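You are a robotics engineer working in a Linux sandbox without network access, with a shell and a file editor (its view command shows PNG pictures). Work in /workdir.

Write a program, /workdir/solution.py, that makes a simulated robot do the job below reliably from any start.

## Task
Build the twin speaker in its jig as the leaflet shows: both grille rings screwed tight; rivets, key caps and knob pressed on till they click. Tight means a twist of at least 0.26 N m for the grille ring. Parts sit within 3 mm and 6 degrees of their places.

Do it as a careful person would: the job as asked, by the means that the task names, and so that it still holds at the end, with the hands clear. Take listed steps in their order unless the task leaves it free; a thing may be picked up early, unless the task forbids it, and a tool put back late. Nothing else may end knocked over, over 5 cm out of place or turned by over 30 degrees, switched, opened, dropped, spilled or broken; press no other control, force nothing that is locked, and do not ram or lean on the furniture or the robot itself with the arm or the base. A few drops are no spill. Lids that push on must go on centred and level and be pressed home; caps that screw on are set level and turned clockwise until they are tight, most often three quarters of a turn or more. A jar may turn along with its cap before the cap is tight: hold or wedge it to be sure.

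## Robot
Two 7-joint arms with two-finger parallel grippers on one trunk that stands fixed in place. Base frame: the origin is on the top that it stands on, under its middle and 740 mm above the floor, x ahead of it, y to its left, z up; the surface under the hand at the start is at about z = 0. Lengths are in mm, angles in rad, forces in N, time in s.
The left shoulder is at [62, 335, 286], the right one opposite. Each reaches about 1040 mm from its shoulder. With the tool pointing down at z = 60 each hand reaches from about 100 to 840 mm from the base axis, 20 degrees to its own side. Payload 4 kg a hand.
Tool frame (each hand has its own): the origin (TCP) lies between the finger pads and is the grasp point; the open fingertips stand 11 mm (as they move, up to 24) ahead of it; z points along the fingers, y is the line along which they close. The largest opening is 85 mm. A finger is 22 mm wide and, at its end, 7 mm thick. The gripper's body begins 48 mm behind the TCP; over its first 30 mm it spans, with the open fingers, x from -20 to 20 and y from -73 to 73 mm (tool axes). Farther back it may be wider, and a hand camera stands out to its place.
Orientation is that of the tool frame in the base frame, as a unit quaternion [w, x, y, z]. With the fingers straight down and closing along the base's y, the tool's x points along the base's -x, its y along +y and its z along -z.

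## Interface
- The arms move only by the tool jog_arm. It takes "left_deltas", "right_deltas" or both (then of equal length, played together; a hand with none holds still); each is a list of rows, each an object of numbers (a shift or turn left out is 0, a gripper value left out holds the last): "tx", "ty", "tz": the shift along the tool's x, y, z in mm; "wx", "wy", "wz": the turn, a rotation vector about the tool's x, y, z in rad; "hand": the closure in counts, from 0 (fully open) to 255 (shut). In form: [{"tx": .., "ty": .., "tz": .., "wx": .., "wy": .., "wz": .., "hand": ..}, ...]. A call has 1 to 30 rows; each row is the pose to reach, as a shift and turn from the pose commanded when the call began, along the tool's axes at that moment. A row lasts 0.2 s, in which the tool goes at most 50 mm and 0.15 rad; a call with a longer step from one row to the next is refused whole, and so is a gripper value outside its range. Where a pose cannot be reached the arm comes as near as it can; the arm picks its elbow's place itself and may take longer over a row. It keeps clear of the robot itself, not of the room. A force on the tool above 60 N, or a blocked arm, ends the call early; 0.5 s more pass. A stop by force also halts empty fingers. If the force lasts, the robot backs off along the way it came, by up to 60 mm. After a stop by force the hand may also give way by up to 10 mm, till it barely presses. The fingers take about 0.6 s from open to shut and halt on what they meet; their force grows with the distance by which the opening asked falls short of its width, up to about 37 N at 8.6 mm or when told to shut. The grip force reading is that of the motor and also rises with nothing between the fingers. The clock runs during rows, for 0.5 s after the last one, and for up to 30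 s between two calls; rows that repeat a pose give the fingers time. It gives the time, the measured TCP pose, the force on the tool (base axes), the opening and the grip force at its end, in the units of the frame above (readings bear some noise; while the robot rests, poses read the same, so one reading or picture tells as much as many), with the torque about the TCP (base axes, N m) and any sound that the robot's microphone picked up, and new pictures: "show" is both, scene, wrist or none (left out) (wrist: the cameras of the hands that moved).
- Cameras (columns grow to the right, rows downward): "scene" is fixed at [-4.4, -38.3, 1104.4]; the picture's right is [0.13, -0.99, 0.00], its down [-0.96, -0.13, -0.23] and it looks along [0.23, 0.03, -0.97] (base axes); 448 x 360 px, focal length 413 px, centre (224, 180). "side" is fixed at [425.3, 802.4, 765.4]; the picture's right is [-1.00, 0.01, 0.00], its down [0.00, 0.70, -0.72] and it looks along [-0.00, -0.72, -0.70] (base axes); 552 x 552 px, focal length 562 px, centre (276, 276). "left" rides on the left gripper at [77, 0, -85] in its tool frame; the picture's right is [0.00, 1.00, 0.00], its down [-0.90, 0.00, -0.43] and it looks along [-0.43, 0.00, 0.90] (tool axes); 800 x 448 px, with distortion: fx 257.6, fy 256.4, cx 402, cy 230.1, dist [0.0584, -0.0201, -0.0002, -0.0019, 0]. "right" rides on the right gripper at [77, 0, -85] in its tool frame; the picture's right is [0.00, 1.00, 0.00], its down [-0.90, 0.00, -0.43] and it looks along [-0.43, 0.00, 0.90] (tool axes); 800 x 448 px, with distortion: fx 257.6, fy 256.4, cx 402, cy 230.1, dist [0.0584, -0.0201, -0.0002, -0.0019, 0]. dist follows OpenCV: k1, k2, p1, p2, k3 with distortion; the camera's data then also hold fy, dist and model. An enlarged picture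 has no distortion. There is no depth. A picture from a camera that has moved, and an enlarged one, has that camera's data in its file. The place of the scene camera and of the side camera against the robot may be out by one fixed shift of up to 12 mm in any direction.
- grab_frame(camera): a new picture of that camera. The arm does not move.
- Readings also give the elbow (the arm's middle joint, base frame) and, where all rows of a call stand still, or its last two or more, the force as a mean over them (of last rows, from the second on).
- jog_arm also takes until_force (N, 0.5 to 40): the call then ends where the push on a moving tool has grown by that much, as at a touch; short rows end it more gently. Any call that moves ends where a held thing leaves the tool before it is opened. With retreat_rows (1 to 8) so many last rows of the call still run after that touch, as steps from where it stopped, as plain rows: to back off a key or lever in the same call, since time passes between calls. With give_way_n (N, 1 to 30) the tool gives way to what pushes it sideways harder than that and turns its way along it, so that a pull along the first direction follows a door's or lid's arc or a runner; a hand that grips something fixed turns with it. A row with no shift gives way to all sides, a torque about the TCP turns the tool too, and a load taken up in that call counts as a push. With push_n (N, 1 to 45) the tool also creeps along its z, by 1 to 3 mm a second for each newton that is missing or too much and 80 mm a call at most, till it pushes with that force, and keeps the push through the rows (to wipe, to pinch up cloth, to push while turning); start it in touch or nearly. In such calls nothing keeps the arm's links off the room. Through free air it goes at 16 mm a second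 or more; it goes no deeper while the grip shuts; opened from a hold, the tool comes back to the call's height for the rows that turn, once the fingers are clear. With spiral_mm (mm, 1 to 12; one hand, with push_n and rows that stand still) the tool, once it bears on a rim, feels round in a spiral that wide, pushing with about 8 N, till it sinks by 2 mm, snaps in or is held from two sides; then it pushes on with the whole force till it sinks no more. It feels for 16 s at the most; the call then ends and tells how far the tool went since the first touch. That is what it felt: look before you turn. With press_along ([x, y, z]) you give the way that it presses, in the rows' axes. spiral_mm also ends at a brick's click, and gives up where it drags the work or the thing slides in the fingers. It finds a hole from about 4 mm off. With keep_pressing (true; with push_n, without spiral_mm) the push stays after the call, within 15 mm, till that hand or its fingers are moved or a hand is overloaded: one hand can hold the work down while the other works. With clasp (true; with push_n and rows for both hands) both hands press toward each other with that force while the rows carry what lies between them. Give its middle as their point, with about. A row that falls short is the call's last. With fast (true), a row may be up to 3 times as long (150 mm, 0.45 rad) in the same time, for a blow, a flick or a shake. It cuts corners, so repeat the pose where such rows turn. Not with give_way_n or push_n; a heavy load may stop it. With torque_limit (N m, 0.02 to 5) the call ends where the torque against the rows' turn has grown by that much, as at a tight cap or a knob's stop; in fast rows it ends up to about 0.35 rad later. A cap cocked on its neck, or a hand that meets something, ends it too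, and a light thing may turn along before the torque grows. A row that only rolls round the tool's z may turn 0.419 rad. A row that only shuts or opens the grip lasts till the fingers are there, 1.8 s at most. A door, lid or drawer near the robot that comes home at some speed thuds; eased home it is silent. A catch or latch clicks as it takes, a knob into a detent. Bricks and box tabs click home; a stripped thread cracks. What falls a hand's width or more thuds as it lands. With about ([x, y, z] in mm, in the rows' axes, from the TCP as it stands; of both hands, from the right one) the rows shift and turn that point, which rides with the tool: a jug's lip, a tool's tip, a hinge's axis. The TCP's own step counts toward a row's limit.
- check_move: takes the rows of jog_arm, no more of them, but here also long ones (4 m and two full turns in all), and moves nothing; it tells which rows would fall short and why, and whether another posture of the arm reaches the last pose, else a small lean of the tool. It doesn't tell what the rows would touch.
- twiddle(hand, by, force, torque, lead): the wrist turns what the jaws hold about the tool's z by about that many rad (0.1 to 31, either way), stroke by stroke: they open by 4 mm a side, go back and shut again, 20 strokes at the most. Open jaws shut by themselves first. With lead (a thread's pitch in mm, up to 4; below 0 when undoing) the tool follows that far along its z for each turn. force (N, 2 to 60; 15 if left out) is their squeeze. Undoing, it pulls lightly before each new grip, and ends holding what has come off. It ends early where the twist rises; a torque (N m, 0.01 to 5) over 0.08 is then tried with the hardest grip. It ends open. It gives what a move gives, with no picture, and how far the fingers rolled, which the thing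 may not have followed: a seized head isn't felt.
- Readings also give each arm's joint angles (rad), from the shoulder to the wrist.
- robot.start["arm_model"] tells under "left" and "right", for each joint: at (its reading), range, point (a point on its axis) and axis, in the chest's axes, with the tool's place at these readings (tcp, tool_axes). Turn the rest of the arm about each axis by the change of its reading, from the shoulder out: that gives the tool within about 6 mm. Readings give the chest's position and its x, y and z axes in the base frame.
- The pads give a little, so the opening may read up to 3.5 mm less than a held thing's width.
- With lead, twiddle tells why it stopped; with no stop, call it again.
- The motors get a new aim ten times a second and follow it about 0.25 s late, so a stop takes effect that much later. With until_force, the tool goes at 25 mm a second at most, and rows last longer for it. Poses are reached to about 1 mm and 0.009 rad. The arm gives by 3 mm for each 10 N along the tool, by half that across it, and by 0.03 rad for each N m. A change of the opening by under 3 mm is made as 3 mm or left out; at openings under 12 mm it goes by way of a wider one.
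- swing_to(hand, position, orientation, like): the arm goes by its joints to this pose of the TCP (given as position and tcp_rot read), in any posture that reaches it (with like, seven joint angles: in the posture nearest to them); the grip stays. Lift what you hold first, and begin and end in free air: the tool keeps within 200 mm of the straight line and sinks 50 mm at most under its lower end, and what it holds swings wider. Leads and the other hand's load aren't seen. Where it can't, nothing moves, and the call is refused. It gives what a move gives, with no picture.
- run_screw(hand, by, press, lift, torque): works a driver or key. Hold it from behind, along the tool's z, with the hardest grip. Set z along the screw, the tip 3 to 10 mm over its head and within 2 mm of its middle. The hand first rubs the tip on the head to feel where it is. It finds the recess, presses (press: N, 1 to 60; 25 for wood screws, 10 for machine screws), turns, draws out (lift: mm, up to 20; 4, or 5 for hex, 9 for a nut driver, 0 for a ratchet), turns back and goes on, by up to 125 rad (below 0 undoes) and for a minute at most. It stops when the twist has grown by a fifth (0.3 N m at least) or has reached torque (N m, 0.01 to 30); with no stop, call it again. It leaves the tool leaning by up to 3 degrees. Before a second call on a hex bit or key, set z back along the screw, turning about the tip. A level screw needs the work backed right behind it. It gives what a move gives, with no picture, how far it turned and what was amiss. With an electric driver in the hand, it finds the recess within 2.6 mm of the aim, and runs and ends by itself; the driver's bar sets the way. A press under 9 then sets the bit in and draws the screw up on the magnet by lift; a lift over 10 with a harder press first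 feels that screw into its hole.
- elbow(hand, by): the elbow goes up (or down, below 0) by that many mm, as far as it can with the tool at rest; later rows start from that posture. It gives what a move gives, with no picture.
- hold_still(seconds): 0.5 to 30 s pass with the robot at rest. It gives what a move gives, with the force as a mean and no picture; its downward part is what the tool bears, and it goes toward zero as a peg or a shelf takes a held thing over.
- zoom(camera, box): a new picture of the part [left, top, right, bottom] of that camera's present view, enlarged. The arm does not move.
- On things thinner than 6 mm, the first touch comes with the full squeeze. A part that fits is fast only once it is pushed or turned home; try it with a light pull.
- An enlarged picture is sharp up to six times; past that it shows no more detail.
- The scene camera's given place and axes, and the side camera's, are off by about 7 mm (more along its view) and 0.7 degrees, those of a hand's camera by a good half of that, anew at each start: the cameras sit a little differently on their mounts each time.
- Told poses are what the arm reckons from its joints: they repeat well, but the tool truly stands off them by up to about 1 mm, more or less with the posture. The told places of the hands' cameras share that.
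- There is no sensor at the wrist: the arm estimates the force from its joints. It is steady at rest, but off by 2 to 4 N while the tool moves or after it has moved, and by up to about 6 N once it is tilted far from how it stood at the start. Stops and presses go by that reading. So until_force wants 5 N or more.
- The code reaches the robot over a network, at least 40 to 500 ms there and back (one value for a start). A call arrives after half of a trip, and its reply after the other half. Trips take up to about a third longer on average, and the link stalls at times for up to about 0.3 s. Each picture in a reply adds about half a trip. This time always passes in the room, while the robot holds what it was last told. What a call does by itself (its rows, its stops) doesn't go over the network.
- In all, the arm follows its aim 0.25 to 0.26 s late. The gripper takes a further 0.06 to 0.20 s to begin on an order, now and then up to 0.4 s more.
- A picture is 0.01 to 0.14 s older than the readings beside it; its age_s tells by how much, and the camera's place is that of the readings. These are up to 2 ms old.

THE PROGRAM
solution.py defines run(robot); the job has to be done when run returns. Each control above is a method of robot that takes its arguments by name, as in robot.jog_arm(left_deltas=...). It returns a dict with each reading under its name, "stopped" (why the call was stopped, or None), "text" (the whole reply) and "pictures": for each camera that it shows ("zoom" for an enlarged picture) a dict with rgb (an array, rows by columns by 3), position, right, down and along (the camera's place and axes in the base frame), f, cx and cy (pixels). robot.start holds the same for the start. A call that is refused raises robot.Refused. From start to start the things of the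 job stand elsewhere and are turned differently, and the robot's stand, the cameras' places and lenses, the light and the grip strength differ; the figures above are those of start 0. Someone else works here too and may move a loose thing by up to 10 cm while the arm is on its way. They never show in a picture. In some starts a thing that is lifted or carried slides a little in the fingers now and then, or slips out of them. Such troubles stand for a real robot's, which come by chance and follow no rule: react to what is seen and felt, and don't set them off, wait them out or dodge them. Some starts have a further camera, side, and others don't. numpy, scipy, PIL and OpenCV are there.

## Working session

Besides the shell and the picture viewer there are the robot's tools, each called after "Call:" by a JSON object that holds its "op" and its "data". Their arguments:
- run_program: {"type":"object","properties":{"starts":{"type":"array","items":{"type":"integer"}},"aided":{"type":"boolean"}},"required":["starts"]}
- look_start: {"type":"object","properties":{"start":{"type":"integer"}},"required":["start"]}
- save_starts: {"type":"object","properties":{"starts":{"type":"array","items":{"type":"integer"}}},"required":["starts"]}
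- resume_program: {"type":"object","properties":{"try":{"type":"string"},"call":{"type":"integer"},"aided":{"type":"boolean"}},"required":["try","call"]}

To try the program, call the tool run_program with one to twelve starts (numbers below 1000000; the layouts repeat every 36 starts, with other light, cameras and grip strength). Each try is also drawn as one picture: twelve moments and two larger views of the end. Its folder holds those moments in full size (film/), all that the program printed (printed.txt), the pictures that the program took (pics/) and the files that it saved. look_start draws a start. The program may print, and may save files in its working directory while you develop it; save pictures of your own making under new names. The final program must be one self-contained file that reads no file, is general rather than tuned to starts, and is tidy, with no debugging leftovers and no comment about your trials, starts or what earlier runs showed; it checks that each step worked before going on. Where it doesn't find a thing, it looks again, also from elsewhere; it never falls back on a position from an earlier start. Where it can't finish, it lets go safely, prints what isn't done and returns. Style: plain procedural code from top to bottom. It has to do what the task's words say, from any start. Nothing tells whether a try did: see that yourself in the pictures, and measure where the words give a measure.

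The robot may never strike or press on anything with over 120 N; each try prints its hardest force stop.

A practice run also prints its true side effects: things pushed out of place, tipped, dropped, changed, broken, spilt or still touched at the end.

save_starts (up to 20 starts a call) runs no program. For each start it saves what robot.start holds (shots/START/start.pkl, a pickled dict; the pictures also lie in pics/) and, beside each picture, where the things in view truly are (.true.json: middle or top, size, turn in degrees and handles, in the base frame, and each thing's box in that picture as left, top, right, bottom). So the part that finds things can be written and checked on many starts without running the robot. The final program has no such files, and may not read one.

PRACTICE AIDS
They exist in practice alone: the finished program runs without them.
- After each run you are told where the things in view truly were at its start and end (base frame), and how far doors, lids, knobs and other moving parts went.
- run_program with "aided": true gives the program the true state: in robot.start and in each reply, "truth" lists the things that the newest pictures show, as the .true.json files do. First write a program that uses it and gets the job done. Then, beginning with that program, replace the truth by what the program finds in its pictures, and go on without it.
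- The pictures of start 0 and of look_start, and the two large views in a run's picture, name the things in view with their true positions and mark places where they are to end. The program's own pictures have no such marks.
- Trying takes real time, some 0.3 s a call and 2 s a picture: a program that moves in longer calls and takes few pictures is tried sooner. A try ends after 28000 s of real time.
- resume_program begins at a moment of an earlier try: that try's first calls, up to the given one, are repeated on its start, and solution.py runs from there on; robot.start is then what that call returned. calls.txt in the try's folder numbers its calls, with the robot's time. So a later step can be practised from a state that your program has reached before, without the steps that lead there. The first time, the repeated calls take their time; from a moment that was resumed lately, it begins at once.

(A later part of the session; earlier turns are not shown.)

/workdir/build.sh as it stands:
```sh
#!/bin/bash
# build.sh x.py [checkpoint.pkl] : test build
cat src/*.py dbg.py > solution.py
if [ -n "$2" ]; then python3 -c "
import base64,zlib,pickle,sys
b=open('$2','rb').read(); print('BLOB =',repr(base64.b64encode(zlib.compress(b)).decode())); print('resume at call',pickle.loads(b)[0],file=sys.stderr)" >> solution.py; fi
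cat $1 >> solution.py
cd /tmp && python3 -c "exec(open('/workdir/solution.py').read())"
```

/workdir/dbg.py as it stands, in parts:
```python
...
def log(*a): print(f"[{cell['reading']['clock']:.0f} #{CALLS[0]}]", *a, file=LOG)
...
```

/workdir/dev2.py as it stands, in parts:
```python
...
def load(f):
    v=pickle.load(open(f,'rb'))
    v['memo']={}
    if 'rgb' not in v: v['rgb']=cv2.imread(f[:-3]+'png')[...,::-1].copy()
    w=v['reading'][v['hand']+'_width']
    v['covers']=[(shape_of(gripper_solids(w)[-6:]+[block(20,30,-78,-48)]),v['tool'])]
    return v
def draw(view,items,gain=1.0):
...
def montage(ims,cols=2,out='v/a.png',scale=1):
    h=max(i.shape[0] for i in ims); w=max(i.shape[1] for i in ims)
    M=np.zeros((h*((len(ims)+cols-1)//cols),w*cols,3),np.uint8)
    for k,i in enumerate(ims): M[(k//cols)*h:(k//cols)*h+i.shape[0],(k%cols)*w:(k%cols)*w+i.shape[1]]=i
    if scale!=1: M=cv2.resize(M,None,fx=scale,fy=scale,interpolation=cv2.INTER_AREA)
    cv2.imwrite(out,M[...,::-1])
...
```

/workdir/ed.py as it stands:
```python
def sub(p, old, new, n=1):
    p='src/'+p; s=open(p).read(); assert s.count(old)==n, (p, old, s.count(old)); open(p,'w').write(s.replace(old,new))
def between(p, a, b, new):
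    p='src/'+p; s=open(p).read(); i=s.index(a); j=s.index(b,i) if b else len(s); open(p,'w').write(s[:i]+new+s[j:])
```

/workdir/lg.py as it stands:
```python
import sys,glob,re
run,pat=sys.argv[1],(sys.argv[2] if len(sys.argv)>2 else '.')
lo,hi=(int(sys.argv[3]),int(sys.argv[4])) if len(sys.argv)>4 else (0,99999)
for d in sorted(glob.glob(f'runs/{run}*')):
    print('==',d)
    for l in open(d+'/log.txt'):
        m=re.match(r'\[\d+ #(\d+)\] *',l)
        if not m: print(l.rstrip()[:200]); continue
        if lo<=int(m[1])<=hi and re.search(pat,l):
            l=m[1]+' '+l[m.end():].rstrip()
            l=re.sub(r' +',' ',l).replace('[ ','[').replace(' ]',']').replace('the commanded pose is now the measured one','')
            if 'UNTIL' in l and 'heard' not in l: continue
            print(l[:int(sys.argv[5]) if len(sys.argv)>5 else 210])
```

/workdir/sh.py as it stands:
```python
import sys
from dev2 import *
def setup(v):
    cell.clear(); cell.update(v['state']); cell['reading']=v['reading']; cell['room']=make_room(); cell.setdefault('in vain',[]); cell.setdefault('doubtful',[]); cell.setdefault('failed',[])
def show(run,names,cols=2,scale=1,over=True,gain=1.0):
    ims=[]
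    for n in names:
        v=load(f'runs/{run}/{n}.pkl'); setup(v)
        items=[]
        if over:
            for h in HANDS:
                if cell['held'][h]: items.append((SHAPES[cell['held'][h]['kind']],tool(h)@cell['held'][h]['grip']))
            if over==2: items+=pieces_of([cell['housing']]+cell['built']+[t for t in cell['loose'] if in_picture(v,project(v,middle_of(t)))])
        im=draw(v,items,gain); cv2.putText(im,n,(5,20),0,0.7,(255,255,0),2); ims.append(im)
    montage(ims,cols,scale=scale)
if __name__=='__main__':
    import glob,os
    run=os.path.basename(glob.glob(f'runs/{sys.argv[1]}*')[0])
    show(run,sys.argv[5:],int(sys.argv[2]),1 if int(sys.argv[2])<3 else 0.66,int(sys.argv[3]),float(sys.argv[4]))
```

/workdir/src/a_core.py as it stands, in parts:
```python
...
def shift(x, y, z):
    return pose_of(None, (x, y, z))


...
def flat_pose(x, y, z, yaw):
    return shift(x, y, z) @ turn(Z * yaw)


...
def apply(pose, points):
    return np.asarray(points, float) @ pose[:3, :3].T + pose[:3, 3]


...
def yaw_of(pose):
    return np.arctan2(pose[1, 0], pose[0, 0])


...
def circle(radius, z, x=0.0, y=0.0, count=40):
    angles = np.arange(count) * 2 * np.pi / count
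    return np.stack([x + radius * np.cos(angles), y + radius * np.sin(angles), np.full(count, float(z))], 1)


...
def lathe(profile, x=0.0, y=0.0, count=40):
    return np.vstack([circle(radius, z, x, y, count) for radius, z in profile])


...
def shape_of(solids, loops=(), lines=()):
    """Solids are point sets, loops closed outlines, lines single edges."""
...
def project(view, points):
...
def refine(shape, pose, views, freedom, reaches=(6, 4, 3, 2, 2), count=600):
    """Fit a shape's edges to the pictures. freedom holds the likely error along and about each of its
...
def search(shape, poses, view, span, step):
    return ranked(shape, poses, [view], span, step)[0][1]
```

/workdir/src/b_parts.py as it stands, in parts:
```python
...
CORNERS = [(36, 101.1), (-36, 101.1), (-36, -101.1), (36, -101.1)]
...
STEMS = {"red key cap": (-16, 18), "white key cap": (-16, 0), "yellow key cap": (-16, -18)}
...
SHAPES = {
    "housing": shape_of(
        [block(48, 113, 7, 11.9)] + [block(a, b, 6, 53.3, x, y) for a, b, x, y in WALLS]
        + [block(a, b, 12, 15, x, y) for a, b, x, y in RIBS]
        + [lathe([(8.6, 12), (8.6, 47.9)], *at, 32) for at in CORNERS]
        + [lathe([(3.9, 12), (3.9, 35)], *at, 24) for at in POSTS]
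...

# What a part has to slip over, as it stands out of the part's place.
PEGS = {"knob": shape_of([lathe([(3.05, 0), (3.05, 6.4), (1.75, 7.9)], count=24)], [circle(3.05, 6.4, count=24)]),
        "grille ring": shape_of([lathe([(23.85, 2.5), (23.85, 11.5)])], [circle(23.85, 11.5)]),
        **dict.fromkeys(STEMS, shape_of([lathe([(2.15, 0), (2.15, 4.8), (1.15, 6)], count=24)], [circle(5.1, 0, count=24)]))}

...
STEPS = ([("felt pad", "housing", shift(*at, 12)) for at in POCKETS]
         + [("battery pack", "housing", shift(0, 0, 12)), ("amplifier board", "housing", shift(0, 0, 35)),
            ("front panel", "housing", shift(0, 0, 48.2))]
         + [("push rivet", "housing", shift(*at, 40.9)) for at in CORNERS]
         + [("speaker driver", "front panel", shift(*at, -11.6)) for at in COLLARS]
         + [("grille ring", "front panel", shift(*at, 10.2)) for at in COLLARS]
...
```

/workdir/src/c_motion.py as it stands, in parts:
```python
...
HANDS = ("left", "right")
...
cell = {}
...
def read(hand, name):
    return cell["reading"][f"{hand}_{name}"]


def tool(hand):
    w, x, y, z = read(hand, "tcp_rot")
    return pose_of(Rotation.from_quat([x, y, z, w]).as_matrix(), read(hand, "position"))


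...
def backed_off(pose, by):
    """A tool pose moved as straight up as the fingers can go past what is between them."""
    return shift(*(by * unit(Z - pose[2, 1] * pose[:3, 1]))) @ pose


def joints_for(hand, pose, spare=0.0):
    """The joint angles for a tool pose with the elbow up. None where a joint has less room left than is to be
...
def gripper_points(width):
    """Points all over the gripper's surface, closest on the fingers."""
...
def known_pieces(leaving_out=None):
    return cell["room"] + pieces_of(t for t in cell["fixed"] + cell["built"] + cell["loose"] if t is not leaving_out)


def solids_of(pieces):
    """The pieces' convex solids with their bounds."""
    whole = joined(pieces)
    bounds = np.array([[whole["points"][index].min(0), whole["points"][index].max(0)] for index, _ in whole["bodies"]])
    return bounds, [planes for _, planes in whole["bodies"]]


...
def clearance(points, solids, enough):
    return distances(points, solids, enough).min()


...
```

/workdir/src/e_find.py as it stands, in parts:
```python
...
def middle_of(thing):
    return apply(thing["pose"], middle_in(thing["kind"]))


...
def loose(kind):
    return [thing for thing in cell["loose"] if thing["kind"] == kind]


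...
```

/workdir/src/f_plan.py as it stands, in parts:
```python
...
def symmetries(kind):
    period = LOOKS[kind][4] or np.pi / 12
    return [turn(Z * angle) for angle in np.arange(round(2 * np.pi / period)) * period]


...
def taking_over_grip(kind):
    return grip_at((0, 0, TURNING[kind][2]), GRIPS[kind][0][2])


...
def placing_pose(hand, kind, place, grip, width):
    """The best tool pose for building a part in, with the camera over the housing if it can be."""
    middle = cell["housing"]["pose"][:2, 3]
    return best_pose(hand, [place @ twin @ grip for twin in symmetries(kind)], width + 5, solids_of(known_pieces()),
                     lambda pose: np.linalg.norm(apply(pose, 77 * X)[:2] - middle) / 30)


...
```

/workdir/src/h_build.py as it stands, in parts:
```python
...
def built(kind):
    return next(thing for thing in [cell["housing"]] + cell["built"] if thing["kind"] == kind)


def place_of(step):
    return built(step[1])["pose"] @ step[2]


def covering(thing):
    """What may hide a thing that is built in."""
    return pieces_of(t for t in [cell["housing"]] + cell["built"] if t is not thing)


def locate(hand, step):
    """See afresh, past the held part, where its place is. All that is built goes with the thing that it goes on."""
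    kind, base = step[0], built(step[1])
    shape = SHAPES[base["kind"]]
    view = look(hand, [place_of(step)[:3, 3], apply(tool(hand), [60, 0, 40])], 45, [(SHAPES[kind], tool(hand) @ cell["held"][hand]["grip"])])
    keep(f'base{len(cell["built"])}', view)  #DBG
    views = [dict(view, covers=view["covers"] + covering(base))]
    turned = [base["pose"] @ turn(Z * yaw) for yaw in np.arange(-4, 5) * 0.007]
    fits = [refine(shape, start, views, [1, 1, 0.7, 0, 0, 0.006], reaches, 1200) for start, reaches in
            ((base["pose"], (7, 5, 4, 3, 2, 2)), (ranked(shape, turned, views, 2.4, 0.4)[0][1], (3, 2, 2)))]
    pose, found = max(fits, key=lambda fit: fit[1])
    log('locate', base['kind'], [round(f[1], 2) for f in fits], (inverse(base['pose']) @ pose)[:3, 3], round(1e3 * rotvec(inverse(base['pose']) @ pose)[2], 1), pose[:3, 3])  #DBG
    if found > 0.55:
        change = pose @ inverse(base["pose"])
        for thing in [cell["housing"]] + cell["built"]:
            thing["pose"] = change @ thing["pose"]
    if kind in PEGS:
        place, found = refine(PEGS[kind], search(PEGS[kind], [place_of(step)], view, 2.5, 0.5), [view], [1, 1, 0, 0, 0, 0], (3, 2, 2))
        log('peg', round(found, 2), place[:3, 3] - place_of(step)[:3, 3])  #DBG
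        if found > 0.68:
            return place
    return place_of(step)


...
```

View /workdir/v/a.png

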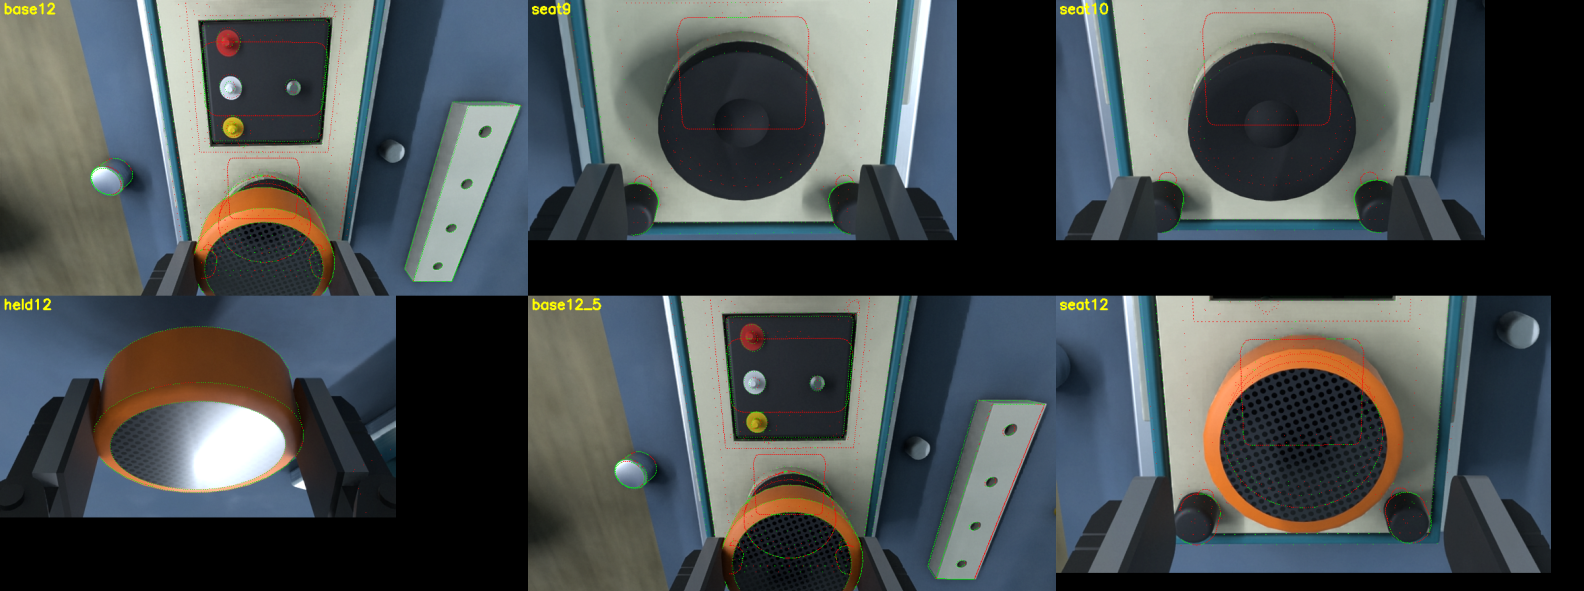

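```bash
cd /workdir && cat > t39.py <<'E'
import sys,os,re
from sh import *
S=shape_of([],[circle(4,11.9,count=32)])
ims=[]; out=[]
for d in sorted(glob.glob('runs/02[268]*')):
  L=open(d+'/log.txt').read(); row=d[5:]+f" touches {len(re.findall('touch push rivet',L))}:"
  for n in (5,6,7,8):
    f=f'{d}/base{n}.pkl'
    if not os.path.exists(f): continue
    v=load(f); setup(v); step=STEPS[n]; hand=v['hand']; base=built(step[1]); h=cell['held'][hand]
    v['covers']+=[(SHAPES[h['kind']],tool(hand)@h['grip'])]; w=dict(v,covers=v['covers']+covering(base))
    pose,found=refine(SHAPES[base["kind"]], base["pose"], [w], [1, 1, 0.7, 0, 0, 0.006], (7, 5, 4, 3, 2, 2), 1200)
    place=(pose if found>.55 else base['pose'])@step[2]
    p2,f2=refine(S,search(S,[place],v,2.5,0.5),[v],[1,1,0,0,0,0],(3,2,2))
    row+=f" {f2:.2f}"+str((p2[:3,3]-place[:3,3])[:2].round(1))
    c=project(v,apply(p2,11*Z)); x,y=int(c[0]),int(c[1]); r=22
    im=draw(v,[(S,p2)],1.3); im=cv2.copyMakeBorder(im,100,100,100,100,0)[y+100-r:y+100+r,x+100-r:x+100+r]
    ims.append(cv2.resize(im,(130,130),interpolation=cv2.INTER_CUBIC))
  print(row)
montage(ims[:24],12)
E
python3 t39.py
```

```text
022_start39 touches 4: 1.00[-0.  0.] 1.00[ 0.1 -0.5] 1.00[ 0.6 -0.6] 1.00[ 0.6 -0.2]
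022_start51 touches 4: 1.00[-0.5  0.1] 1.00[-0.4 -0.1] 1.00[ 0.1 -0.1] 1.00[-0.1  0. ]
022_start53 touches 5: 1.00[-0.1 -1. ] 1.00[-0.  -0.2] 1.00[0.  0.1] 1.00[ 0.1 -0.7]
022_start54 touches 4: 1.00[-0.1  0.5] 1.00[-0.1 -0. ] 1.00[0.6 0. ] 1.00[0.1 0.1]
022_start58 touches 4: 1.00[-0.5  0.1] 1.00[-0.4 -0.4] 1.00[ 0.  -0.1] 1.00[0. 0.]
022_start65 touches 4: 1.00[-0.6  0.6] 1.00[-0.1  0.4] 1.00[-0.4  0.4] 1.00[-0.2  0.2]
022_start76 touches 5: 1.00[ 0.5 -1.3] 1.00[ 0.7 -0.1] 1.00[0.7 0.1] 1.00[0.4 0.4]
022_start78 touches 4: 1.00[-0.1 -0.4] 1.00[ 0.1 -0.5] 1.00[ 0.5 -0.5] 1.00[ 0.4 -0.2]
026_start11 touches 6: 1.00[ 0.6 -0.2] 1.00[-0.4 -0.7] 1.00[-0.  -0.5] 1.00[-0.5  0. ]
026_start12 touches 4: 1.00[ 0.7 -0.5] 1.00[0.2 0.1] 1.00[-0.1 -0.1] 1.00[-0.5  1. ]
026_start13 touches 7: 1.00[-0.4  0.2] 1.00[-0.2 -0.1] 1.00[ 0.1 -0.2] 1.00[-0.   0.4]
026_start14 touches 4: 1.00[ 0.6 -0.1] 1.00[ 0.6 -0.4] 1.00[ 0.8 -0.2] 1.00[ 0.5 -0.1]
026_start15 touches 0:
026_start16 touches 4: 1.00[0.6 0.5] 1.00[ 0.  -0.5] 1.00[-0.4  0.1] 1.00[-0.3 -0.3]
028_start19 touches 4: 1.00[ 0.5 -0.2] 1.00[ 0.3 -0.4] 1.00[ 0.5 -0.3] 1.00[0.2 0.1]
028_start20 touches 26: 1.00[-0.2  0.7] 1.00[-0.4  0.6] 1.00[-0.2 -1.3]
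```

View /workdir/v/a.png

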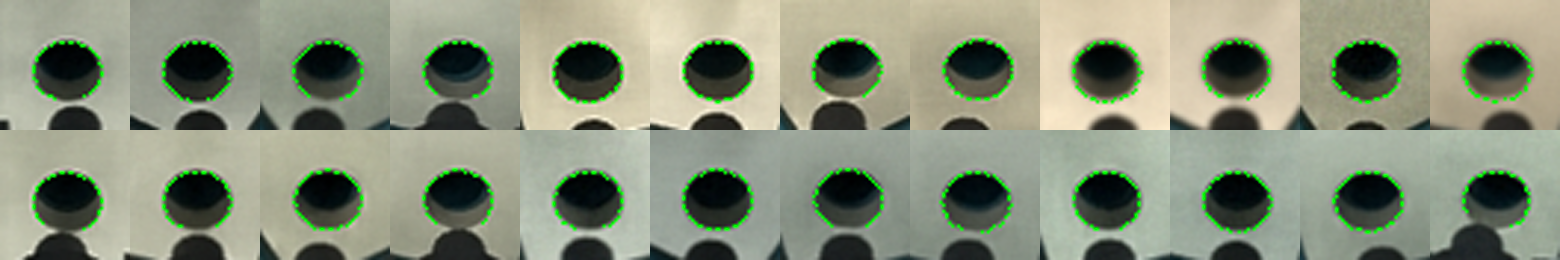

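```bash
cd /workdir && for r in 026_start11 026_start13 022_start53 022_start76; do python3 lg.py $r 'touch push|held|locate hous' 0 2000 110 | grep -B2 "touch push" | grep -v "^--" | paste - - - | sed 's/ push rivet//; s/locate housing/L/; s/\t[0-9]* / /g' | awk '{print}' | sed 's/\[[^]]*\]$//' | cut -c1-170; echo; done
```

```text
219 held 0.96 [1.6 1.44 -0.4] [2.76 -177.77 0.48] L 0.99 [-0.02 -0.13 0.15] -1.3 [308.84 90.33 -0.37] touch (0, 0) [0.96 -0.16 -7.14] 
224 held 0.86 [-0.69 1.28 2.32] [-13.25 -7.15 1.69] L 0.88 [-0.09 -0.35 0.21] 0.2 [308.75 89.97 -0.16] touch (0, 0) [0.19 0.06 -1.84] 
263 held 0.93 [1.72 1.05 -0.42] [0.63 -182.3 0.12] L 1.0 [0.2 0.17 -0.1] 0.8 [308.95 90.14 -0.27] touch (0, 0) [1.18 -0.19 -7.52] 
268 held 0.84 [-0.74 0.82 2.5] [-15.97 8.06 1.12] L 1.0 [-0.33 -0.36 -0.17] -1.0 [308.62 89.78 -0.43] touch (0, 0) [0.17 0.09 -2.49] 
304 held 0.95 [0.1 1.02 1.95] [-3.49 -1.78 -1.91] L 0.57 [1.09 -0.45 0.07] 2.3 [309.7 89.33 -0.36] touch (0, 0) [0.01 0.14 -1.95] 
341 held 0.87 [-2.04 0.71 2.29] [-3.11 8.88 0.28] L 1.0 [0.43 0.24 0.27] -1.2 [310.14 89.57 -0.09] touch (0, 0) [0.21 0.21 -2.9] 

188 held 0.95 [-0.55 0.17 1.45] [-4.3 7.53 0.75] L 1.0 [0.68 0.01 -0.22] -0.1 [260.51 -60.02 -0.16] touch (0, 0) [-0.03 -0.01 -1.29] 
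227 held 0.79 [-1.61 0.43 0.94] [1.19 14.19 0.06] L 1.0 [-0.41 0.02 -0.12] -0.0 [260.1 -60. -0.28] touch (0, 0) [0.95 -0.27 -1.9] 
271 held 0.85 [-0.34 0.02 0.77] [-0.61 2.24 0.59] L 0.99 [-0.47 -0.25 0.22] 1.2 [259.63 -60.24 -0.06] touch (0, 0) [-0.12 -0.21 -5.31] 
276 held 0.84 [-0.38 0.02 0.83] [-1.24 2.47 0.71] L 1.0 [-0.36 -0.24 0.15] 0.6 [259.28 -60.48 0.1] touch (0, 0) [0.19 0.31 -0.85] 
315 held 0.83 [0.4 0.44 0.48] [4.57 -14.36 0.15] L 1.0 [0.92 0.28 0.09] -0.4 [260.19 -60.2 0.18] touch (0, 0) [0.26 0.57 -4.79] 
320 held 0.79 [0.01 0.41 0.95] [4.34 -6.55 0.79] L 0.99 [-0. 0.25 -0.] -1.3 [260.19 -59.95 0.18] touch (0, 0) [0.37 -0.15 -5.05] 
325 held 0.81 [0.05 0.41 0.9] [2.3 -6.91 0.52] L 1.0 [-0.16 0.12 0.09] 0.6 [260.03 -59.83 0.27] touch (-1.1, 0) [-0.17 0.26 -0.07] 

326 held 0.89 [-0.69 0.5 1.03] [-2.46 21.04 -1.11] L 0.97 [0.52 -0.4 0.44] 0.2 [310.25 90.69 0.01] touch (0, 0) [-0.51 -0.17 -11.11] 
331 held 0.95 [-0.89 0.51 1.3] [-1.91 25.32 0.44] L 1.0 [0.07 -0.31 0.34] -0.3 [310.32 90.38 0.35] touch (0, 0) [0.23 -0.06 -1.05] 
374 held 0.95 [-0.45 0.1 0.86] [-1.54 14.77 0.27] L 1.0 [0.21 -0.2 -0.04] -0.7 [310.53 90.18 0.3] touch (0, 0) [-0.74 -0.36 -0.48] 
413 held 0.87 [-0.64 0.31 0.6] [0.02 3.97 0.55] L 1.0 [0.28 0.38 -0.34] 0.1 [310.81 90.56 -0.04] touch (0, 0) [0.28 0.21 -1.21] 
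453 held 0.84 [-0.8 0.58 0.52] [-0.94 1.41 -0.15] L 0.99 [-0.1 -0.26 0.36] -1.7 [310.71 90.3 0.33] touch (0, 0) [-0.34 0.27 -0.81] 

309 held 0.95 [-1.25 0.03 0.21] [-1.94 -12.77 0.14] L 0.87 [0.45 -0.05 -0.03] -2.1 [310.7 40.44 0.07] touch (0, 0) [-0.01 -0.49 -5.93] 
314 held 0.91 [-1.23 0.04 0.18] [-0.26 -10.81 0.54] L 1.0 [-0. -0.14 0.58] -0.2 [310.7 40.31 0.65] touch (0, 0) [-0.34 -0.02 -0.95] 
354 held 0.93 [-0.61 -0.19 0.13] [-2.83 14.35 0.68] L 1.0 [-0.18 0.05 -0.59] 0.9 [310.51 40.35 0.06] touch (0, 0) [0.11 -0.22 -1.23] 
399 held 0.83 [-1.2 -0.46 1.29] [-4.19 10.15 1.31] L 1.0 [0.17 -0.52 0.47] 0.7 [310.68 39.83 0.53] touch (0, 0) [-0.33 0.16 -0.4] 
485 held 0.84 [-0.56 -0.33 0.9] [4.37 -5.87 0.15] L 1.0 [0.59 0.31 -0.08] -2.1 [311.27 40.14 0.45] touch (0, 0) [0.09 -0. -0.94] 
```

```bash
cd /workdir && python3 lg.py 028_start20 'locate' 440 470 170 | tail -2; cat > t40.py <<'E'
from sh import *
v=load('runs/028_start20/take7a_5.pkl'); setup(v)
print([(t['kind'],t['pose'][:3,3].round(1)) for t in cell['built']], len(cell['failed']), [(t['kind'],middle_of(t).round()) for t in loose('push rivet')])
step=STEPS[len(cell['built'])]; g,w=taking_over_grip('push rivet'); S=solids_of(known_pieces()); pts=gripper_points(w+5)
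for h in HANDS:
    print(h,placing_pose(h,step[0],place_of(step),g,w)[0])
    for tw in symmetries('push rivet')[::3]:
        p=place_of(step)@tw@g
        print(joints_for(h,p,0.03) is not None,[round(float(clearance(apply(backed_off(p,b),pts),S,14)),1) for b in (3,20,60)],end=' ')
    print()
E
python3 t40.py
```

```text
454 locate housing [0.65, 0.54] [-0.32 -0.05 -0.07] -0.4 [310.14 -57.19 0.36]
459 locate housing [0.89, 0.96] [-1.62 -0.31 -0.03] 0.5 [308.44 -57.5 0.33]
[('felt pad', array([308.7,  11.9,  10.8])), ('felt pad', array([ 308.2, -126.9,   10.8])), ('battery pack', array([308.4, -57.5,  10.8])), ('amplifier board', array([308.4, -57.5,  30.8])), ('front panel', array([308.4, -57.5,  42.2])), ('push rivet', array([340.4,  45.5,  35.9])), ('push rivet', array([277.2,  45.8,  35.9]))] 4 [('push rivet', array([ 254., -362.,   12.])), ('push rivet', array([508., -42.,   8.]))]
left inf
True [-2.4, 14.0, 14.0] True [-2.9, 14.0, 14.0] True [-2.9, 14.0, 14.0] True [-2.9, 14.0, 14.0] True [-2.4, 14.0, 14.0] True [-2.9, 14.0, 14.0] True [-2.9, 14.0, 14.0] True [-2.9, 14.0, 14.0] 
right inf
True [-2.4, 14.0, 14.0] False [-2.9, 14.0, 14.0] True [-2.9, 14.0, 14.0] True [-2.9, 14.0, 14.0] True [-2.4, 14.0, 14.0] True [-2.9, 14.0, 14.0] True [-2.9, 14.0, 14.0] True [-2.9, 14.0, 14.0] 
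```

```bash
cd /workdir && python3 - <<'E'
from ed import *
sub('h_build.py','''            thing["pose"] = change @ thing["pose"]''','''            thing["pose"] = flat_pose(*apply(change, thing["pose"][:3, 3]), yaw_of(change @ thing["pose"]))''')
sub('h_build.py','''    pose, found = max(fits, key=lambda fit: fit[1])
    log('locate',''','''    pose, found = fits[int(fits[1][1] > fits[0][1] + 0.12)]
    log('locate',''')
sub('h_build.py',"[round(f[1], 2) for f in fits]","np.array([f[1] for f in fits])")
sub('b_parts.py','''[("push rivet", "housing", shift(*at, 40.9)) for at in CORNERS]''','''[("push rivet", "front panel", shift(*at, -7.3)) for at in CORNERS]''')
sub('b_parts.py','''# What a part has to slip over, as it stands out of the part's place.
PEGS = {''','''# What a part has to slip over or into, in the frame of its place.
GUIDES = {"push rivet": shape_of([], [circle(4, 11.9, count=32)]),
          ''')
sub('b_parts.py','''        "grille ring": shape_of([lathe([(23.85, 2.5)''','''          "grille ring": shape_of([lathe([(23.85, 2.5)''')
sub('b_parts.py','''        **dict.fromkeys(STEMS, shape_of([lathe([(2.15, 0)''','''          **dict.fromkeys(STEMS, shape_of([lathe([(2.15, 0)''')
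s=open('src/h_build.py').read().replace('PEGS','GUIDES'); open('src/h_build.py','w').write(s)
E
grep -n '\["pose"\] = \|\["grip"\] = ' src/*.py | cut -c1-170; ./build.sh x0.py
```

```text
src/d_look.py:110:                cell["mount"][hand], housing["pose"] = mount, pose
src/e_lost.py:150:        thing["pose"] = thing["pose"] @ shift(*2 * middle_in(thing["kind"])) @ DOWN
src/e_lost.py:153:        thing["pose"] = flat_pose(*pose[:2, 3], 0, yaw_of(pose))
src/g_hand.py:52:    thing["pose"] = pose
src/g_hand.py:64:    thing["pose"] = raised(pose, 0.4 * (before[2, 3] - pose[2, 3]))
src/g_hand.py:112:        held["grip"] = tip @ shift(*(along * ray)) @ moved @ inverse(tip) @ held["first grip"]
src/h_build.py:37:            thing["pose"] = flat_pose(*apply(change, thing["pose"][:3, 3]), yaw_of(change @ thing["pose"]))
src/h_build.py:120:    ring["pose"] = raised(ring["pose"], -THREAD_DEPTH)
src/i_job.py:46:        housing["pose"] = flat_pose(*housing["pose"][:3, 3], wrap(yaw_of(housing["pose"]), np.pi))
src/i_job.py:51:        view["pose"] = view["tool"] @ cell["mount"][view["hand"]]
```

Call:
{"op": "run_program", "data": {"starts": [15,20,21,23,24,25,26,27]}}

```text
start 15: the program ran to its end; ended at 1301 s after 533 calls; force stops 0; side effects: none; picture: runs/029_start15/film.png
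truly, at the start (base frame, mm): battery pack middle [501.0, 218.0, 10.0], turned -73.0 degrees; felt pad middle [122.0, 226.0, 8.0], turned -77.0 degrees; felt pad middle [358.0, 367.0, 8.0], turned 78.0 degrees; amplifier board middle [448.0, 104.0, 15.0], turned -74.0 degrees; front panel middle [481.0, 436.0, 7.0], turned -87.0 degrees; speaker driver middle [427.0, -245.0, 17.0], turned 103.0 degrees; speaker driver middle [255.0, -355.0, 17.0], turned 28.0 degrees; grille ring middle [117.0, -17.0, 10.0], turned -143.0 degrees; grille ring middle [387.0, -142.0, 10.0], turned 6.0 degrees; push rivet middle [471.0, -147.0, 12.0], turned 23.0 degrees; push rivet middle [520.0, -301.0, 12.0], turned -93.0 degrees; push rivet middle [517.0, -395.0, 12.0], turned 98.0 degrees; push rivet middle [359.0, -219.0, 12.0], turned -84.0 degrees; red key cap middle [517.0, -15.0, 6.0], turned 113.0 degrees; white key cap middle [558.0, -311.0, 6.0], turned -36.0 degrees; yellow key cap middle [173.0, 64.0, 6.0], turned -112.0 degrees
truly, at the end (base frame, mm): battery pack middle [310.0, 39.0, 22.0], turned 90.0 degrees; felt pad middle [310.0, 107.0, 20.0], turned -90.0 degrees; amplifier board middle [311.0, 40.0, 50.0], turned -89.0 degrees; front panel middle [310.0, 40.0, 55.0], turned -90.0 degrees; speaker driver middle [310.0, 106.0, 53.0], turned 8.0 degrees; speaker driver middle [311.0, -26.0, 53.0], turned 28.0 degrees; grille ring middle [310.0, -26.0, 64.0], turned 25.0 degrees; grille ring middle [309.0, 106.0, 64.0], turned 114.0 degrees; push rivet middle [347.0, -61.0, 53.0], turned 85.0 degrees; push rivet middle [346.0, 141.0, 53.0], turned -11.0 degrees; push rivet middle [274.0, 141.0, 53.0], turned 113.0 degrees; push rivet middle [275.0, -61.0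, 53.0], turned 38.0 degrees; red key cap middle [294.0, 57.0, 62.0], turned 98.0 degrees; white key cap middle [295.0, 39.0, 62.0], turned 55.0 degrees; yellow key cap middle [295.0, 21.0, 62.0], turned 50.0 degrees; volume knob middle [323.0, 40.0, 65.0], turned 3.0 degrees
The speaker is built.

start 20: the program ran to its end; ended at 1343 s after 555 calls; force stops 0; side effects: none; picture: runs/029_start20/film.png
truly, at the start (base frame, mm): battery pack middle [258.0, 307.0, 10.0], turned 132.0 degrees; felt pad middle [377.0, 171.0, 8.0], turned 156.0 degrees; felt pad middle [452.0, 104.0, 8.0], turned -72.0 degrees; amplifier board middle [437.0, -9.0, 15.0], turned -84.0 degrees; front panel middle [517.0, 345.0, 7.0], turned -124.0 degrees; speaker driver middle [399.0, -179.0, 17.0], turned 177.0 degrees; speaker driver middle [190.0, -140.0, 17.0], turned 173.0 degrees; grille ring middle [241.0, -488.0, 10.0], turned -101.0 degrees; grille ring middle [360.0, -441.0, 10.0], turned -17.0 degrees; push rivet middle [477.0, 173.0, 12.0], turned -65.0 degrees; push rivet middle [455.0, -283.0, 12.0], turned 130.0 degrees; push rivet middle [253.0, -362.0, 12.0], turned -39.0 degrees; push rivet middle [484.0, -195.0, 12.0], turned -166.0 degrees; red key cap middle [325.0, -234.0, 6.0], turned -119.0 degrees; white key cap middle [402.0, -93.0, 6.0], turned 123.0 degrees; yellow key cap middle [442.0, -435.0, 6.0], turned -39.0 degrees
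truly, at the end (base frame, mm): battery pack middle [310.0, -61.0, 22.0], turned 91.0 degrees; felt pad middle [310.0, -128.0, 20.0], turned -90.0 degrees; felt pad middle [310.0, 8.0, 20.0], turned -90.0 degrees; amplifier board middle [311.0, -61.0, 50.0], turned -90.0 degrees; front panel middle [310.0, -60.0, 55.0], turned -90.0 degrees; speaker driver middle [309.0, 5.0, 53.0], turned 132.0 degrees; speaker driver middle [309.0, -127.0, 53.0], turned -34.0 degrees; grille ring middle [310.0, -126.0, 64.0], turned 66.0 degrees; grille ring middle [309.0, 6.0, 64.0], turned 92.0 degrees; push rivet middle [274.0, 40.0, 53.0], turned 35.0 degrees; push rivet middle [346.0, 41.0, 53.0], turned 125.0 degrees; push rivet middle [347.0, -161.0, 53.0], turned 158.0 degrees; push rivet middle [275.0, -162.0, 53.0], turned -58.0 degrees; red key cap middle [295.0, -43.0, 62.0], turned -149.0 degrees; white key cap middle [295.0, -61.0, 62.0], turned 32.0 degrees; yellow key cap middle [295.0, -79.0, 62.0], turned 66.0 degrees
The speaker is built.

start 21: the program ran to its end; ended at 1272 s after 590 calls; force stops 0; side effects: none; picture: runs/029_start21/film.png
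truly, at the start (base frame, mm): battery pack middle [164.0, 354.0, 10.0], turned 161.0 degrees; felt pad middle [167.0, 204.0, 8.0], turned -62.0 degrees; felt pad middle [266.0, 499.0, 8.0], turned -79.0 degrees; amplifier board middle [465.0, 135.0, 15.0], turned 70.0 degrees; front panel middle [457.0, 316.0, 7.0], turned 104.0 degrees; speaker driver middle [135.0, -15.0, 17.0], turned 165.0 degrees; speaker driver middle [451.0, -199.0, 17.0], turned 177.0 degrees; grille ring middle [376.0, -113.0, 10.0], turned 26.0 degrees; grille ring middle [245.0, -105.0, 10.0], turned 18.0 degrees; push rivet middle [414.0, -34.0, 12.0], turned 31.0 degrees; push rivet middle [465.0, -114.0, 12.0], turned 174.0 degrees; push rivet middle [434.0, -81.0, 12.0], turned 113.0 degrees; push rivet middle [158.0, -154.0, 12.0], turned 90.0 degrees; red key cap middle [416.0, 59.0, 6.0], turned -96.0 degrees; white key cap middle [324.0, -274.0, 6.0], turned -91.0 degrees; yellow key cap middle [485.0, -405.0, 6.0], turned 150.0 degrees
truly, at the end (base frame, mm): battery pack middle [309.0, 90.0, 22.0], turned 90.0 degrees; felt pad middle [310.0, 158.0, 20.0], turned -90.0 degrees; felt pad middle [310.0, 23.0, 20.0], turned 90.0 degrees; amplifier board middle [311.0, 91.0, 50.0], turned -90.0 degrees; front panel middle [310.0, 90.0, 55.0], turned 90.0 degrees; speaker driver middle [311.0, 24.0, 53.0], turned -135.0 degrees; speaker driver middle [309.0, 156.0, 53.0], turned 147.0 degrees; grille ring middle [309.0, 156.0, 64.0], turned 165.0 degrees; grille ring middle [310.0, 24.0, 64.0], turned -127.0 degrees; push rivet middle [274.0, 191.0, 53.0], turned -91.0 degrees; push rivet middle [346.0, 192.0, 53.0], turned 112.0 degrees; push rivet middle [275.0, -11.0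, 53.0], turned 170.0 degrees; push rivet middle [347.0, -10.0, 53.0], turned 45.0 degrees; red key cap middle [295.0, 109.0, 62.0], turned 170.0 degrees; white key cap middle [295.0, 91.0, 62.0], turned -121.0 degrees; yellow key cap middle [295.0, 73.0, 62.0], turned -105.0 degrees
The speaker is built.

start 23: the program ran to its end; ended at 1276 s after 538 calls; force stops 0; side effects: none; picture: runs/029_start23/film.png
truly, at the start (base frame, mm): battery pack middle [148.0, 249.0, 10.0], turned -17.0 degrees; felt pad middle [314.0, 293.0, 8.0], turned -96.0 degrees; felt pad middle [319.0, 384.0, 8.0], turned -94.0 degrees; amplifier board middle [456.0, 175.0, 15.0], turned 85.0 degrees; front panel middle [489.0, 472.0, 7.0], turned -177.0 degrees; speaker driver middle [379.0, -199.0, 17.0], turned -83.0 degrees; speaker driver middle [163.0, -271.0, 17.0], turned 148.0 degrees; grille ring middle [139.0, -23.0, 10.0], turned -41.0 degrees; grille ring middle [280.0, -106.0, 10.0], turned 81.0 degrees; push rivet middle [443.0, 105.0, 12.0], turned 1.0 degrees; push rivet middle [459.0, 308.0, 12.0], turned -23.0 degrees; push rivet middle [529.0, 103.0, 12.0], turned 34.0 degrees; push rivet middle [471.0, 253.0, 12.0], turned 172.0 degrees; red key cap middle [495.0, 11.0, 6.0], turned 73.0 degrees; white key cap middle [573.0, -255.0, 6.0], turned 175.0 degrees; yellow key cap middle [525.0, -189.0, 6.0], turned 52.0 degrees
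truly, at the end (base frame, mm): battery pack middle [310.0, 91.0, 22.0], turned 90.0 degrees; felt pad middle [310.0, 23.0, 20.0], turned -89.0 degrees; felt pad middle [309.0, 158.0, 20.0], turned -89.0 degrees; amplifier board middle [310.0, 91.0, 50.0], turned -90.0 degrees; front panel middle [310.0, 90.0, 55.0], turned 90.0 degrees; speaker driver middle [309.0, 156.0, 53.0], turned -113.0 degrees; speaker driver middle [310.0, 24.0, 53.0], turned 133.0 degrees; grille ring middle [310.0, 24.0, 64.0], turned -147.0 degrees; grille ring middle [309.0, 156.0, 64.0], turned -142.0 degrees; push rivet middle [346.0, 192.0, 53.0], turned -91.0 degrees; push rivet middle [347.0, -10.0, 53.0], turned 142.0 degrees; push rivet middle [274.0, 191.0, 53.0], turned 26.0 degrees; push rivet middle [275.0, -11.0, 53.0], turned -158.0 degrees; red key cap middle [294.0, 109.0, 62.0], turned -17.0 degrees; white key cap middle [294.0, 91.0, 62.0], turned -110.0 degrees; yellow key cap middle [294.0, 73.0, 62.0], turned 142.0 degrees
The speaker is built.

start 24: the program ran to its end; ended at 1701 s after 665 calls; force stops 0; side effects: none; picture: runs/029_start24/film.png
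truly, at the start (base frame, mm): battery pack middle [270.0, 185.0, 10.0], turned 64.0 degrees; felt pad middle [139.0, 231.0, 8.0], turned -23.0 degrees; felt pad middle [269.0, 315.0, 8.0], turned 163.0 degrees; amplifier board middle [499.0, 98.0, 15.0], turned -76.0 degrees; front panel middle [475.0, 384.0, 7.0], turned -94.0 degrees; speaker driver middle [507.0, -119.0, 17.0], turned -15.0 degrees; speaker driver middle [182.0, -142.0, 17.0], turned 175.0 degrees; grille ring middle [492.0, -472.0, 10.0], turned -84.0 degrees; grille ring middle [82.0, -188.0, 10.0], turned -61.0 degrees; push rivet middle [138.0, 17.0, 12.0], turned -141.0 degrees; push rivet middle [528.0, -293.0, 12.0], turned -31.0 degrees; push rivet middle [515.0, 198.0, 12.0], turned 66.0 degrees; push rivet middle [371.0, -228.0, 12.0], turned -15.0 degrees; red key cap middle [422.0, 43.0, 6.0], turned -141.0 degrees; white key cap middle [572.0, -202.0, 6.0], turned 138.0 degrees; yellow key cap middle [505.0, -187.0, 6.0], turned -136.0 degrees
truly, at the end (base frame, mm): battery pack middle [310.0, -10.0, 22.0], turned 90.0 degrees; felt pad middle [310.0, -78.0, 20.0], turned -89.0 degrees; felt pad middle [311.0, 58.0, 20.0], turned 90.0 degrees; amplifier board middle [311.0, -11.0, 50.0], turned -90.0 degrees; front panel middle [310.0, -10.0, 55.0], turned -90.0 degrees; speaker driver middle [310.0, 56.0, 53.0], turned -60.0 degrees; speaker driver middle [310.0, -77.0, 53.0], turned -37.0 degrees; grille ring middle [309.0, 56.0, 64.0], turned 22.0 degrees; grille ring middle [310.0, -76.0, 64.0], turned 48.0 degrees; push rivet middle [347.0, -111.0, 53.0], turned -172.0 degrees; push rivet middle [346.0, 91.0, 53.0], turned -73.0 degrees; push rivet middle [275.0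, -111.0, 53.0], turned 55.0 degrees; push rivet middle [274.0, 91.0, 53.0], turned 95.0 degrees; red key cap middle [295.0, 7.0, 62.0], turned 159.0 degrees; white key cap middle [295.0, -11.0, 62.0], turned -42.0 degrees; yellow key cap middle [295.0, -29.0, 62.0], turned -60.0 degrees
The speaker is built.

start 25: the program ran to its end; ended at 1294 s after 552 calls; force stops 0; side effects: none; picture: runs/029_start25/film.png
truly, at the start (base frame, mm): battery pack middle [305.0, 362.0, 10.0], turned 14.0 degrees; felt pad middle [218.0, 249.0, 8.0], turned -169.0 degrees; felt pad middle [302.0, 171.0, 8.0], turned -174.0 degrees; amplifier board middle [464.0, 65.0, 15.0], turned 105.0 degrees; front panel middle [411.0, 305.0, 7.0], turned 100.0 degrees; speaker driver middle [276.0, -296.0, 17.0], turned -72.0 degrees; speaker driver middle [354.0, -270.0, 17.0], turned 158.0 degrees; grille ring middle [483.0, -453.0, 10.0], turned -168.0 degrees; grille ring middle [348.0, -440.0, 10.0], turned 58.0 degrees; push rivet middle [392.0, -204.0, 12.0], turned -4.0 degrees; push rivet middle [502.0, -5.0, 12.0], turned 109.0 degrees; push rivet middle [494.0, -381.0, 12.0], turned -89.0 degrees; push rivet middle [492.0, -238.0, 12.0], turned 162.0 degrees; red key cap middle [188.0, -30.0, 6.0], turned 169.0 degrees; white key cap middle [410.0, -198.0, 6.0], turned 25.0 degrees; yellow key cap middle [523.0, -196.0, 6.0], turned -48.0 degrees
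truly, at the end (base frame, mm): battery pack middle [309.0, -10.0, 22.0], turned -89.0 degrees; felt pad middle [311.0, -77.0, 20.0], turned -90.0 degrees; felt pad middle [311.0, 58.0, 20.0], turned 90.0 degrees; amplifier board middle [310.0, -10.0, 50.0], turned -89.0 degrees; front panel middle [309.0, -10.0, 55.0], turned 90.0 degrees; speaker driver middle [311.0, -76.0, 53.0], turned 154.0 degrees; speaker driver middle [309.0, 56.0, 53.0], turned 128.0 degrees; grille ring middle [309.0, 56.0, 64.0], turned -62.0 degrees; grille ring middle [310.0, -76.0, 64.0], turned -32.0 degrees; push rivet middle [347.0, -111.0, 53.0], turned -176.0 degrees; push rivet middle [275.0, -111.0, 53.0], turned -4.0 degrees; push rivet middle [274.0, 91.0, 53.0], turned -45.0 degrees; push rivet middle [346.0, 91.0, 53.0], turned 170.0 degrees; red key cap middle [294.0, 8.0, 62.0], turned -176.0 degrees; white key cap middle [294.0, -10.0, 62.0], turned 100.0 degrees; yellow key cap middle [294.0, -28.0, 62.0], turned -17.0 degrees
The speaker is built.

start 26: the program ran to its end; ended at 1334 s after 590 calls; force stops 0; side effects: none; picture: runs/029_start26/film.png
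truly, at the start (base frame, mm): battery pack middle [215.0, 162.0, 10.0], turned -85.0 degrees; felt pad middle [518.0, 354.0, 8.0], turned 44.0 degrees; felt pad middle [89.0, 209.0, 8.0], turned 170.0 degrees; amplifier board middle [364.0, 263.0, 15.0], turned -176.0 degrees; front panel middle [233.0, 430.0, 7.0], turned -100.0 degrees; speaker driver middle [640.0, -281.0, 17.0], turned 117.0 degrees; speaker driver middle [292.0, -238.0, 17.0], turned 113.0 degrees; grille ring middle [401.0, -246.0, 10.0], turned -32.0 degrees; grille ring middle [210.0, -430.0, 10.0], turned -151.0 degrees; push rivet middle [461.0, 115.0, 12.0], turned 42.0 degrees; push rivet middle [471.0, -210.0, 12.0], turned 75.0 degrees; push rivet middle [182.0, -2.0, 12.0], turned 71.0 degrees; push rivet middle [463.0, -351.0, 12.0], turned 169.0 degrees; red key cap middle [486.0, -412.0, 6.0], turned -50.0 degrees; white key cap middle [394.0, -321.0, 6.0], turned 74.0 degrees; yellow key cap middle [227.0, -88.0, 6.0], turned -4.0 degrees
truly, at the end (base frame, mm): battery pack middle [309.0, -9.0, 22.0], turned 91.0 degrees; felt pad middle [310.0, 59.0, 20.0], turned -90.0 degrees; felt pad middle [311.0, -78.0, 20.0], turned -90.0 degrees; amplifier board middle [310.0, -9.0, 50.0], turned -90.0 degrees; front panel middle [310.0, -9.0, 55.0], turned 90.0 degrees; speaker driver middle [309.0, 57.0, 53.0], turned 129.0 degrees; speaker driver middle [310.0, -76.0, 53.0], turned -172.0 degrees; grille ring middle [309.0, 57.0, 64.0], turned 104.0 degrees; grille ring middle [310.0, -75.0, 64.0], turned 2.0 degrees; push rivet middle [274.0, -111.0, 53.0], turned -57.0 degrees; push rivet middle [346.0, 92.0, 53.0], turned -165.0 degrees; push rivet middle [346.0, -110.0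, 53.0], turned 21.0 degrees; push rivet middle [274.0, 91.0, 53.0], turned 60.0 degrees; red key cap middle [294.0, 9.0, 62.0], turned 41.0 degrees; white key cap middle [294.0, -9.0, 62.0], turned -16.0 degrees; yellow key cap middle [294.0, -27.0, 62.0], turned 86.0 degrees
The speaker is built.

start 27: the program ran to its end; ended at 1350 s after 578 calls; force stops 0; side effects: none; picture: runs/029_start27/film.png
truly, at the start (base frame, mm): battery pack middle [75.0, 161.0, 10.0], turned 110.0 degrees; felt pad middle [122.0, -17.0, 8.0], turned -112.0 degrees; felt pad middle [229.0, 173.0, 8.0], turned -40.0 degrees; amplifier board middle [458.0, -8.0, 15.0], turned 18.0 degrees; front panel middle [520.0, 280.0, 7.0], turned 57.0 degrees; speaker driver middle [468.0, -430.0, 17.0], turned 74.0 degrees; speaker driver middle [253.0, -357.0, 17.0], turned 20.0 degrees; grille ring middle [322.0, -477.0, 10.0], turned -16.0 degrees; grille ring middle [448.0, -527.0, 10.0], turned -1.0 degrees; push rivet middle [460.0, -244.0, 12.0], turned 26.0 degrees; push rivet middle [525.0, -225.0, 12.0], turned -77.0 degrees; push rivet middle [439.0, 101.0, 12.0], turned 100.0 degrees; push rivet middle [185.0, -144.0, 12.0], turned 34.0 degrees; red key cap middle [286.0, -301.0, 6.0], turned 7.0 degrees; white key cap middle [404.0, -265.0, 6.0], turned -74.0 degrees; yellow key cap middle [353.0, -331.0, 6.0], turned 56.0 degrees
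truly, at the end (base frame, mm): battery pack middle [310.0, -60.0, 22.0], turned 90.0 degrees; felt pad middle [311.0, -129.0, 20.0], turned -90.0 degrees; amplifier board middle [311.0, -61.0, 50.0], turned -90.0 degrees; front panel middle [310.0, -61.0, 55.0], turned 90.0 degrees; speaker driver middle [310.0, 6.0, 53.0], turned 14.0 degrees; speaker driver middle [311.0, -127.0, 53.0], turned 23.0 degrees; grille ring middle [310.0, -127.0, 64.0], turned -90.0 degrees; grille ring middle [310.0, 5.0, 64.0], turned 126.0 degrees; push rivet middle [275.0, -162.0, 53.0], turned -26.0 degrees; push rivet middle [274.0, 40.0, 53.0], turned 137.0 degrees; push rivet middle [346.0, 41.0, 53.0], turned -99.0 degrees; push rivet middle [347.0, -161.0, 53.0], turned -64.0 degrees; red key cap middle [295.0, -43.0, 62.0], turned -127.0 degrees; white key cap middle [295.0, -61.0, 62.0], turned 1.0 degrees; yellow key cap middle [295.0, -79.0, 62.0], turned 147.0 degrees; volume knob middle [323.0, -61.0, 65.0], turned -114.0 degrees
The speaker is built.
```

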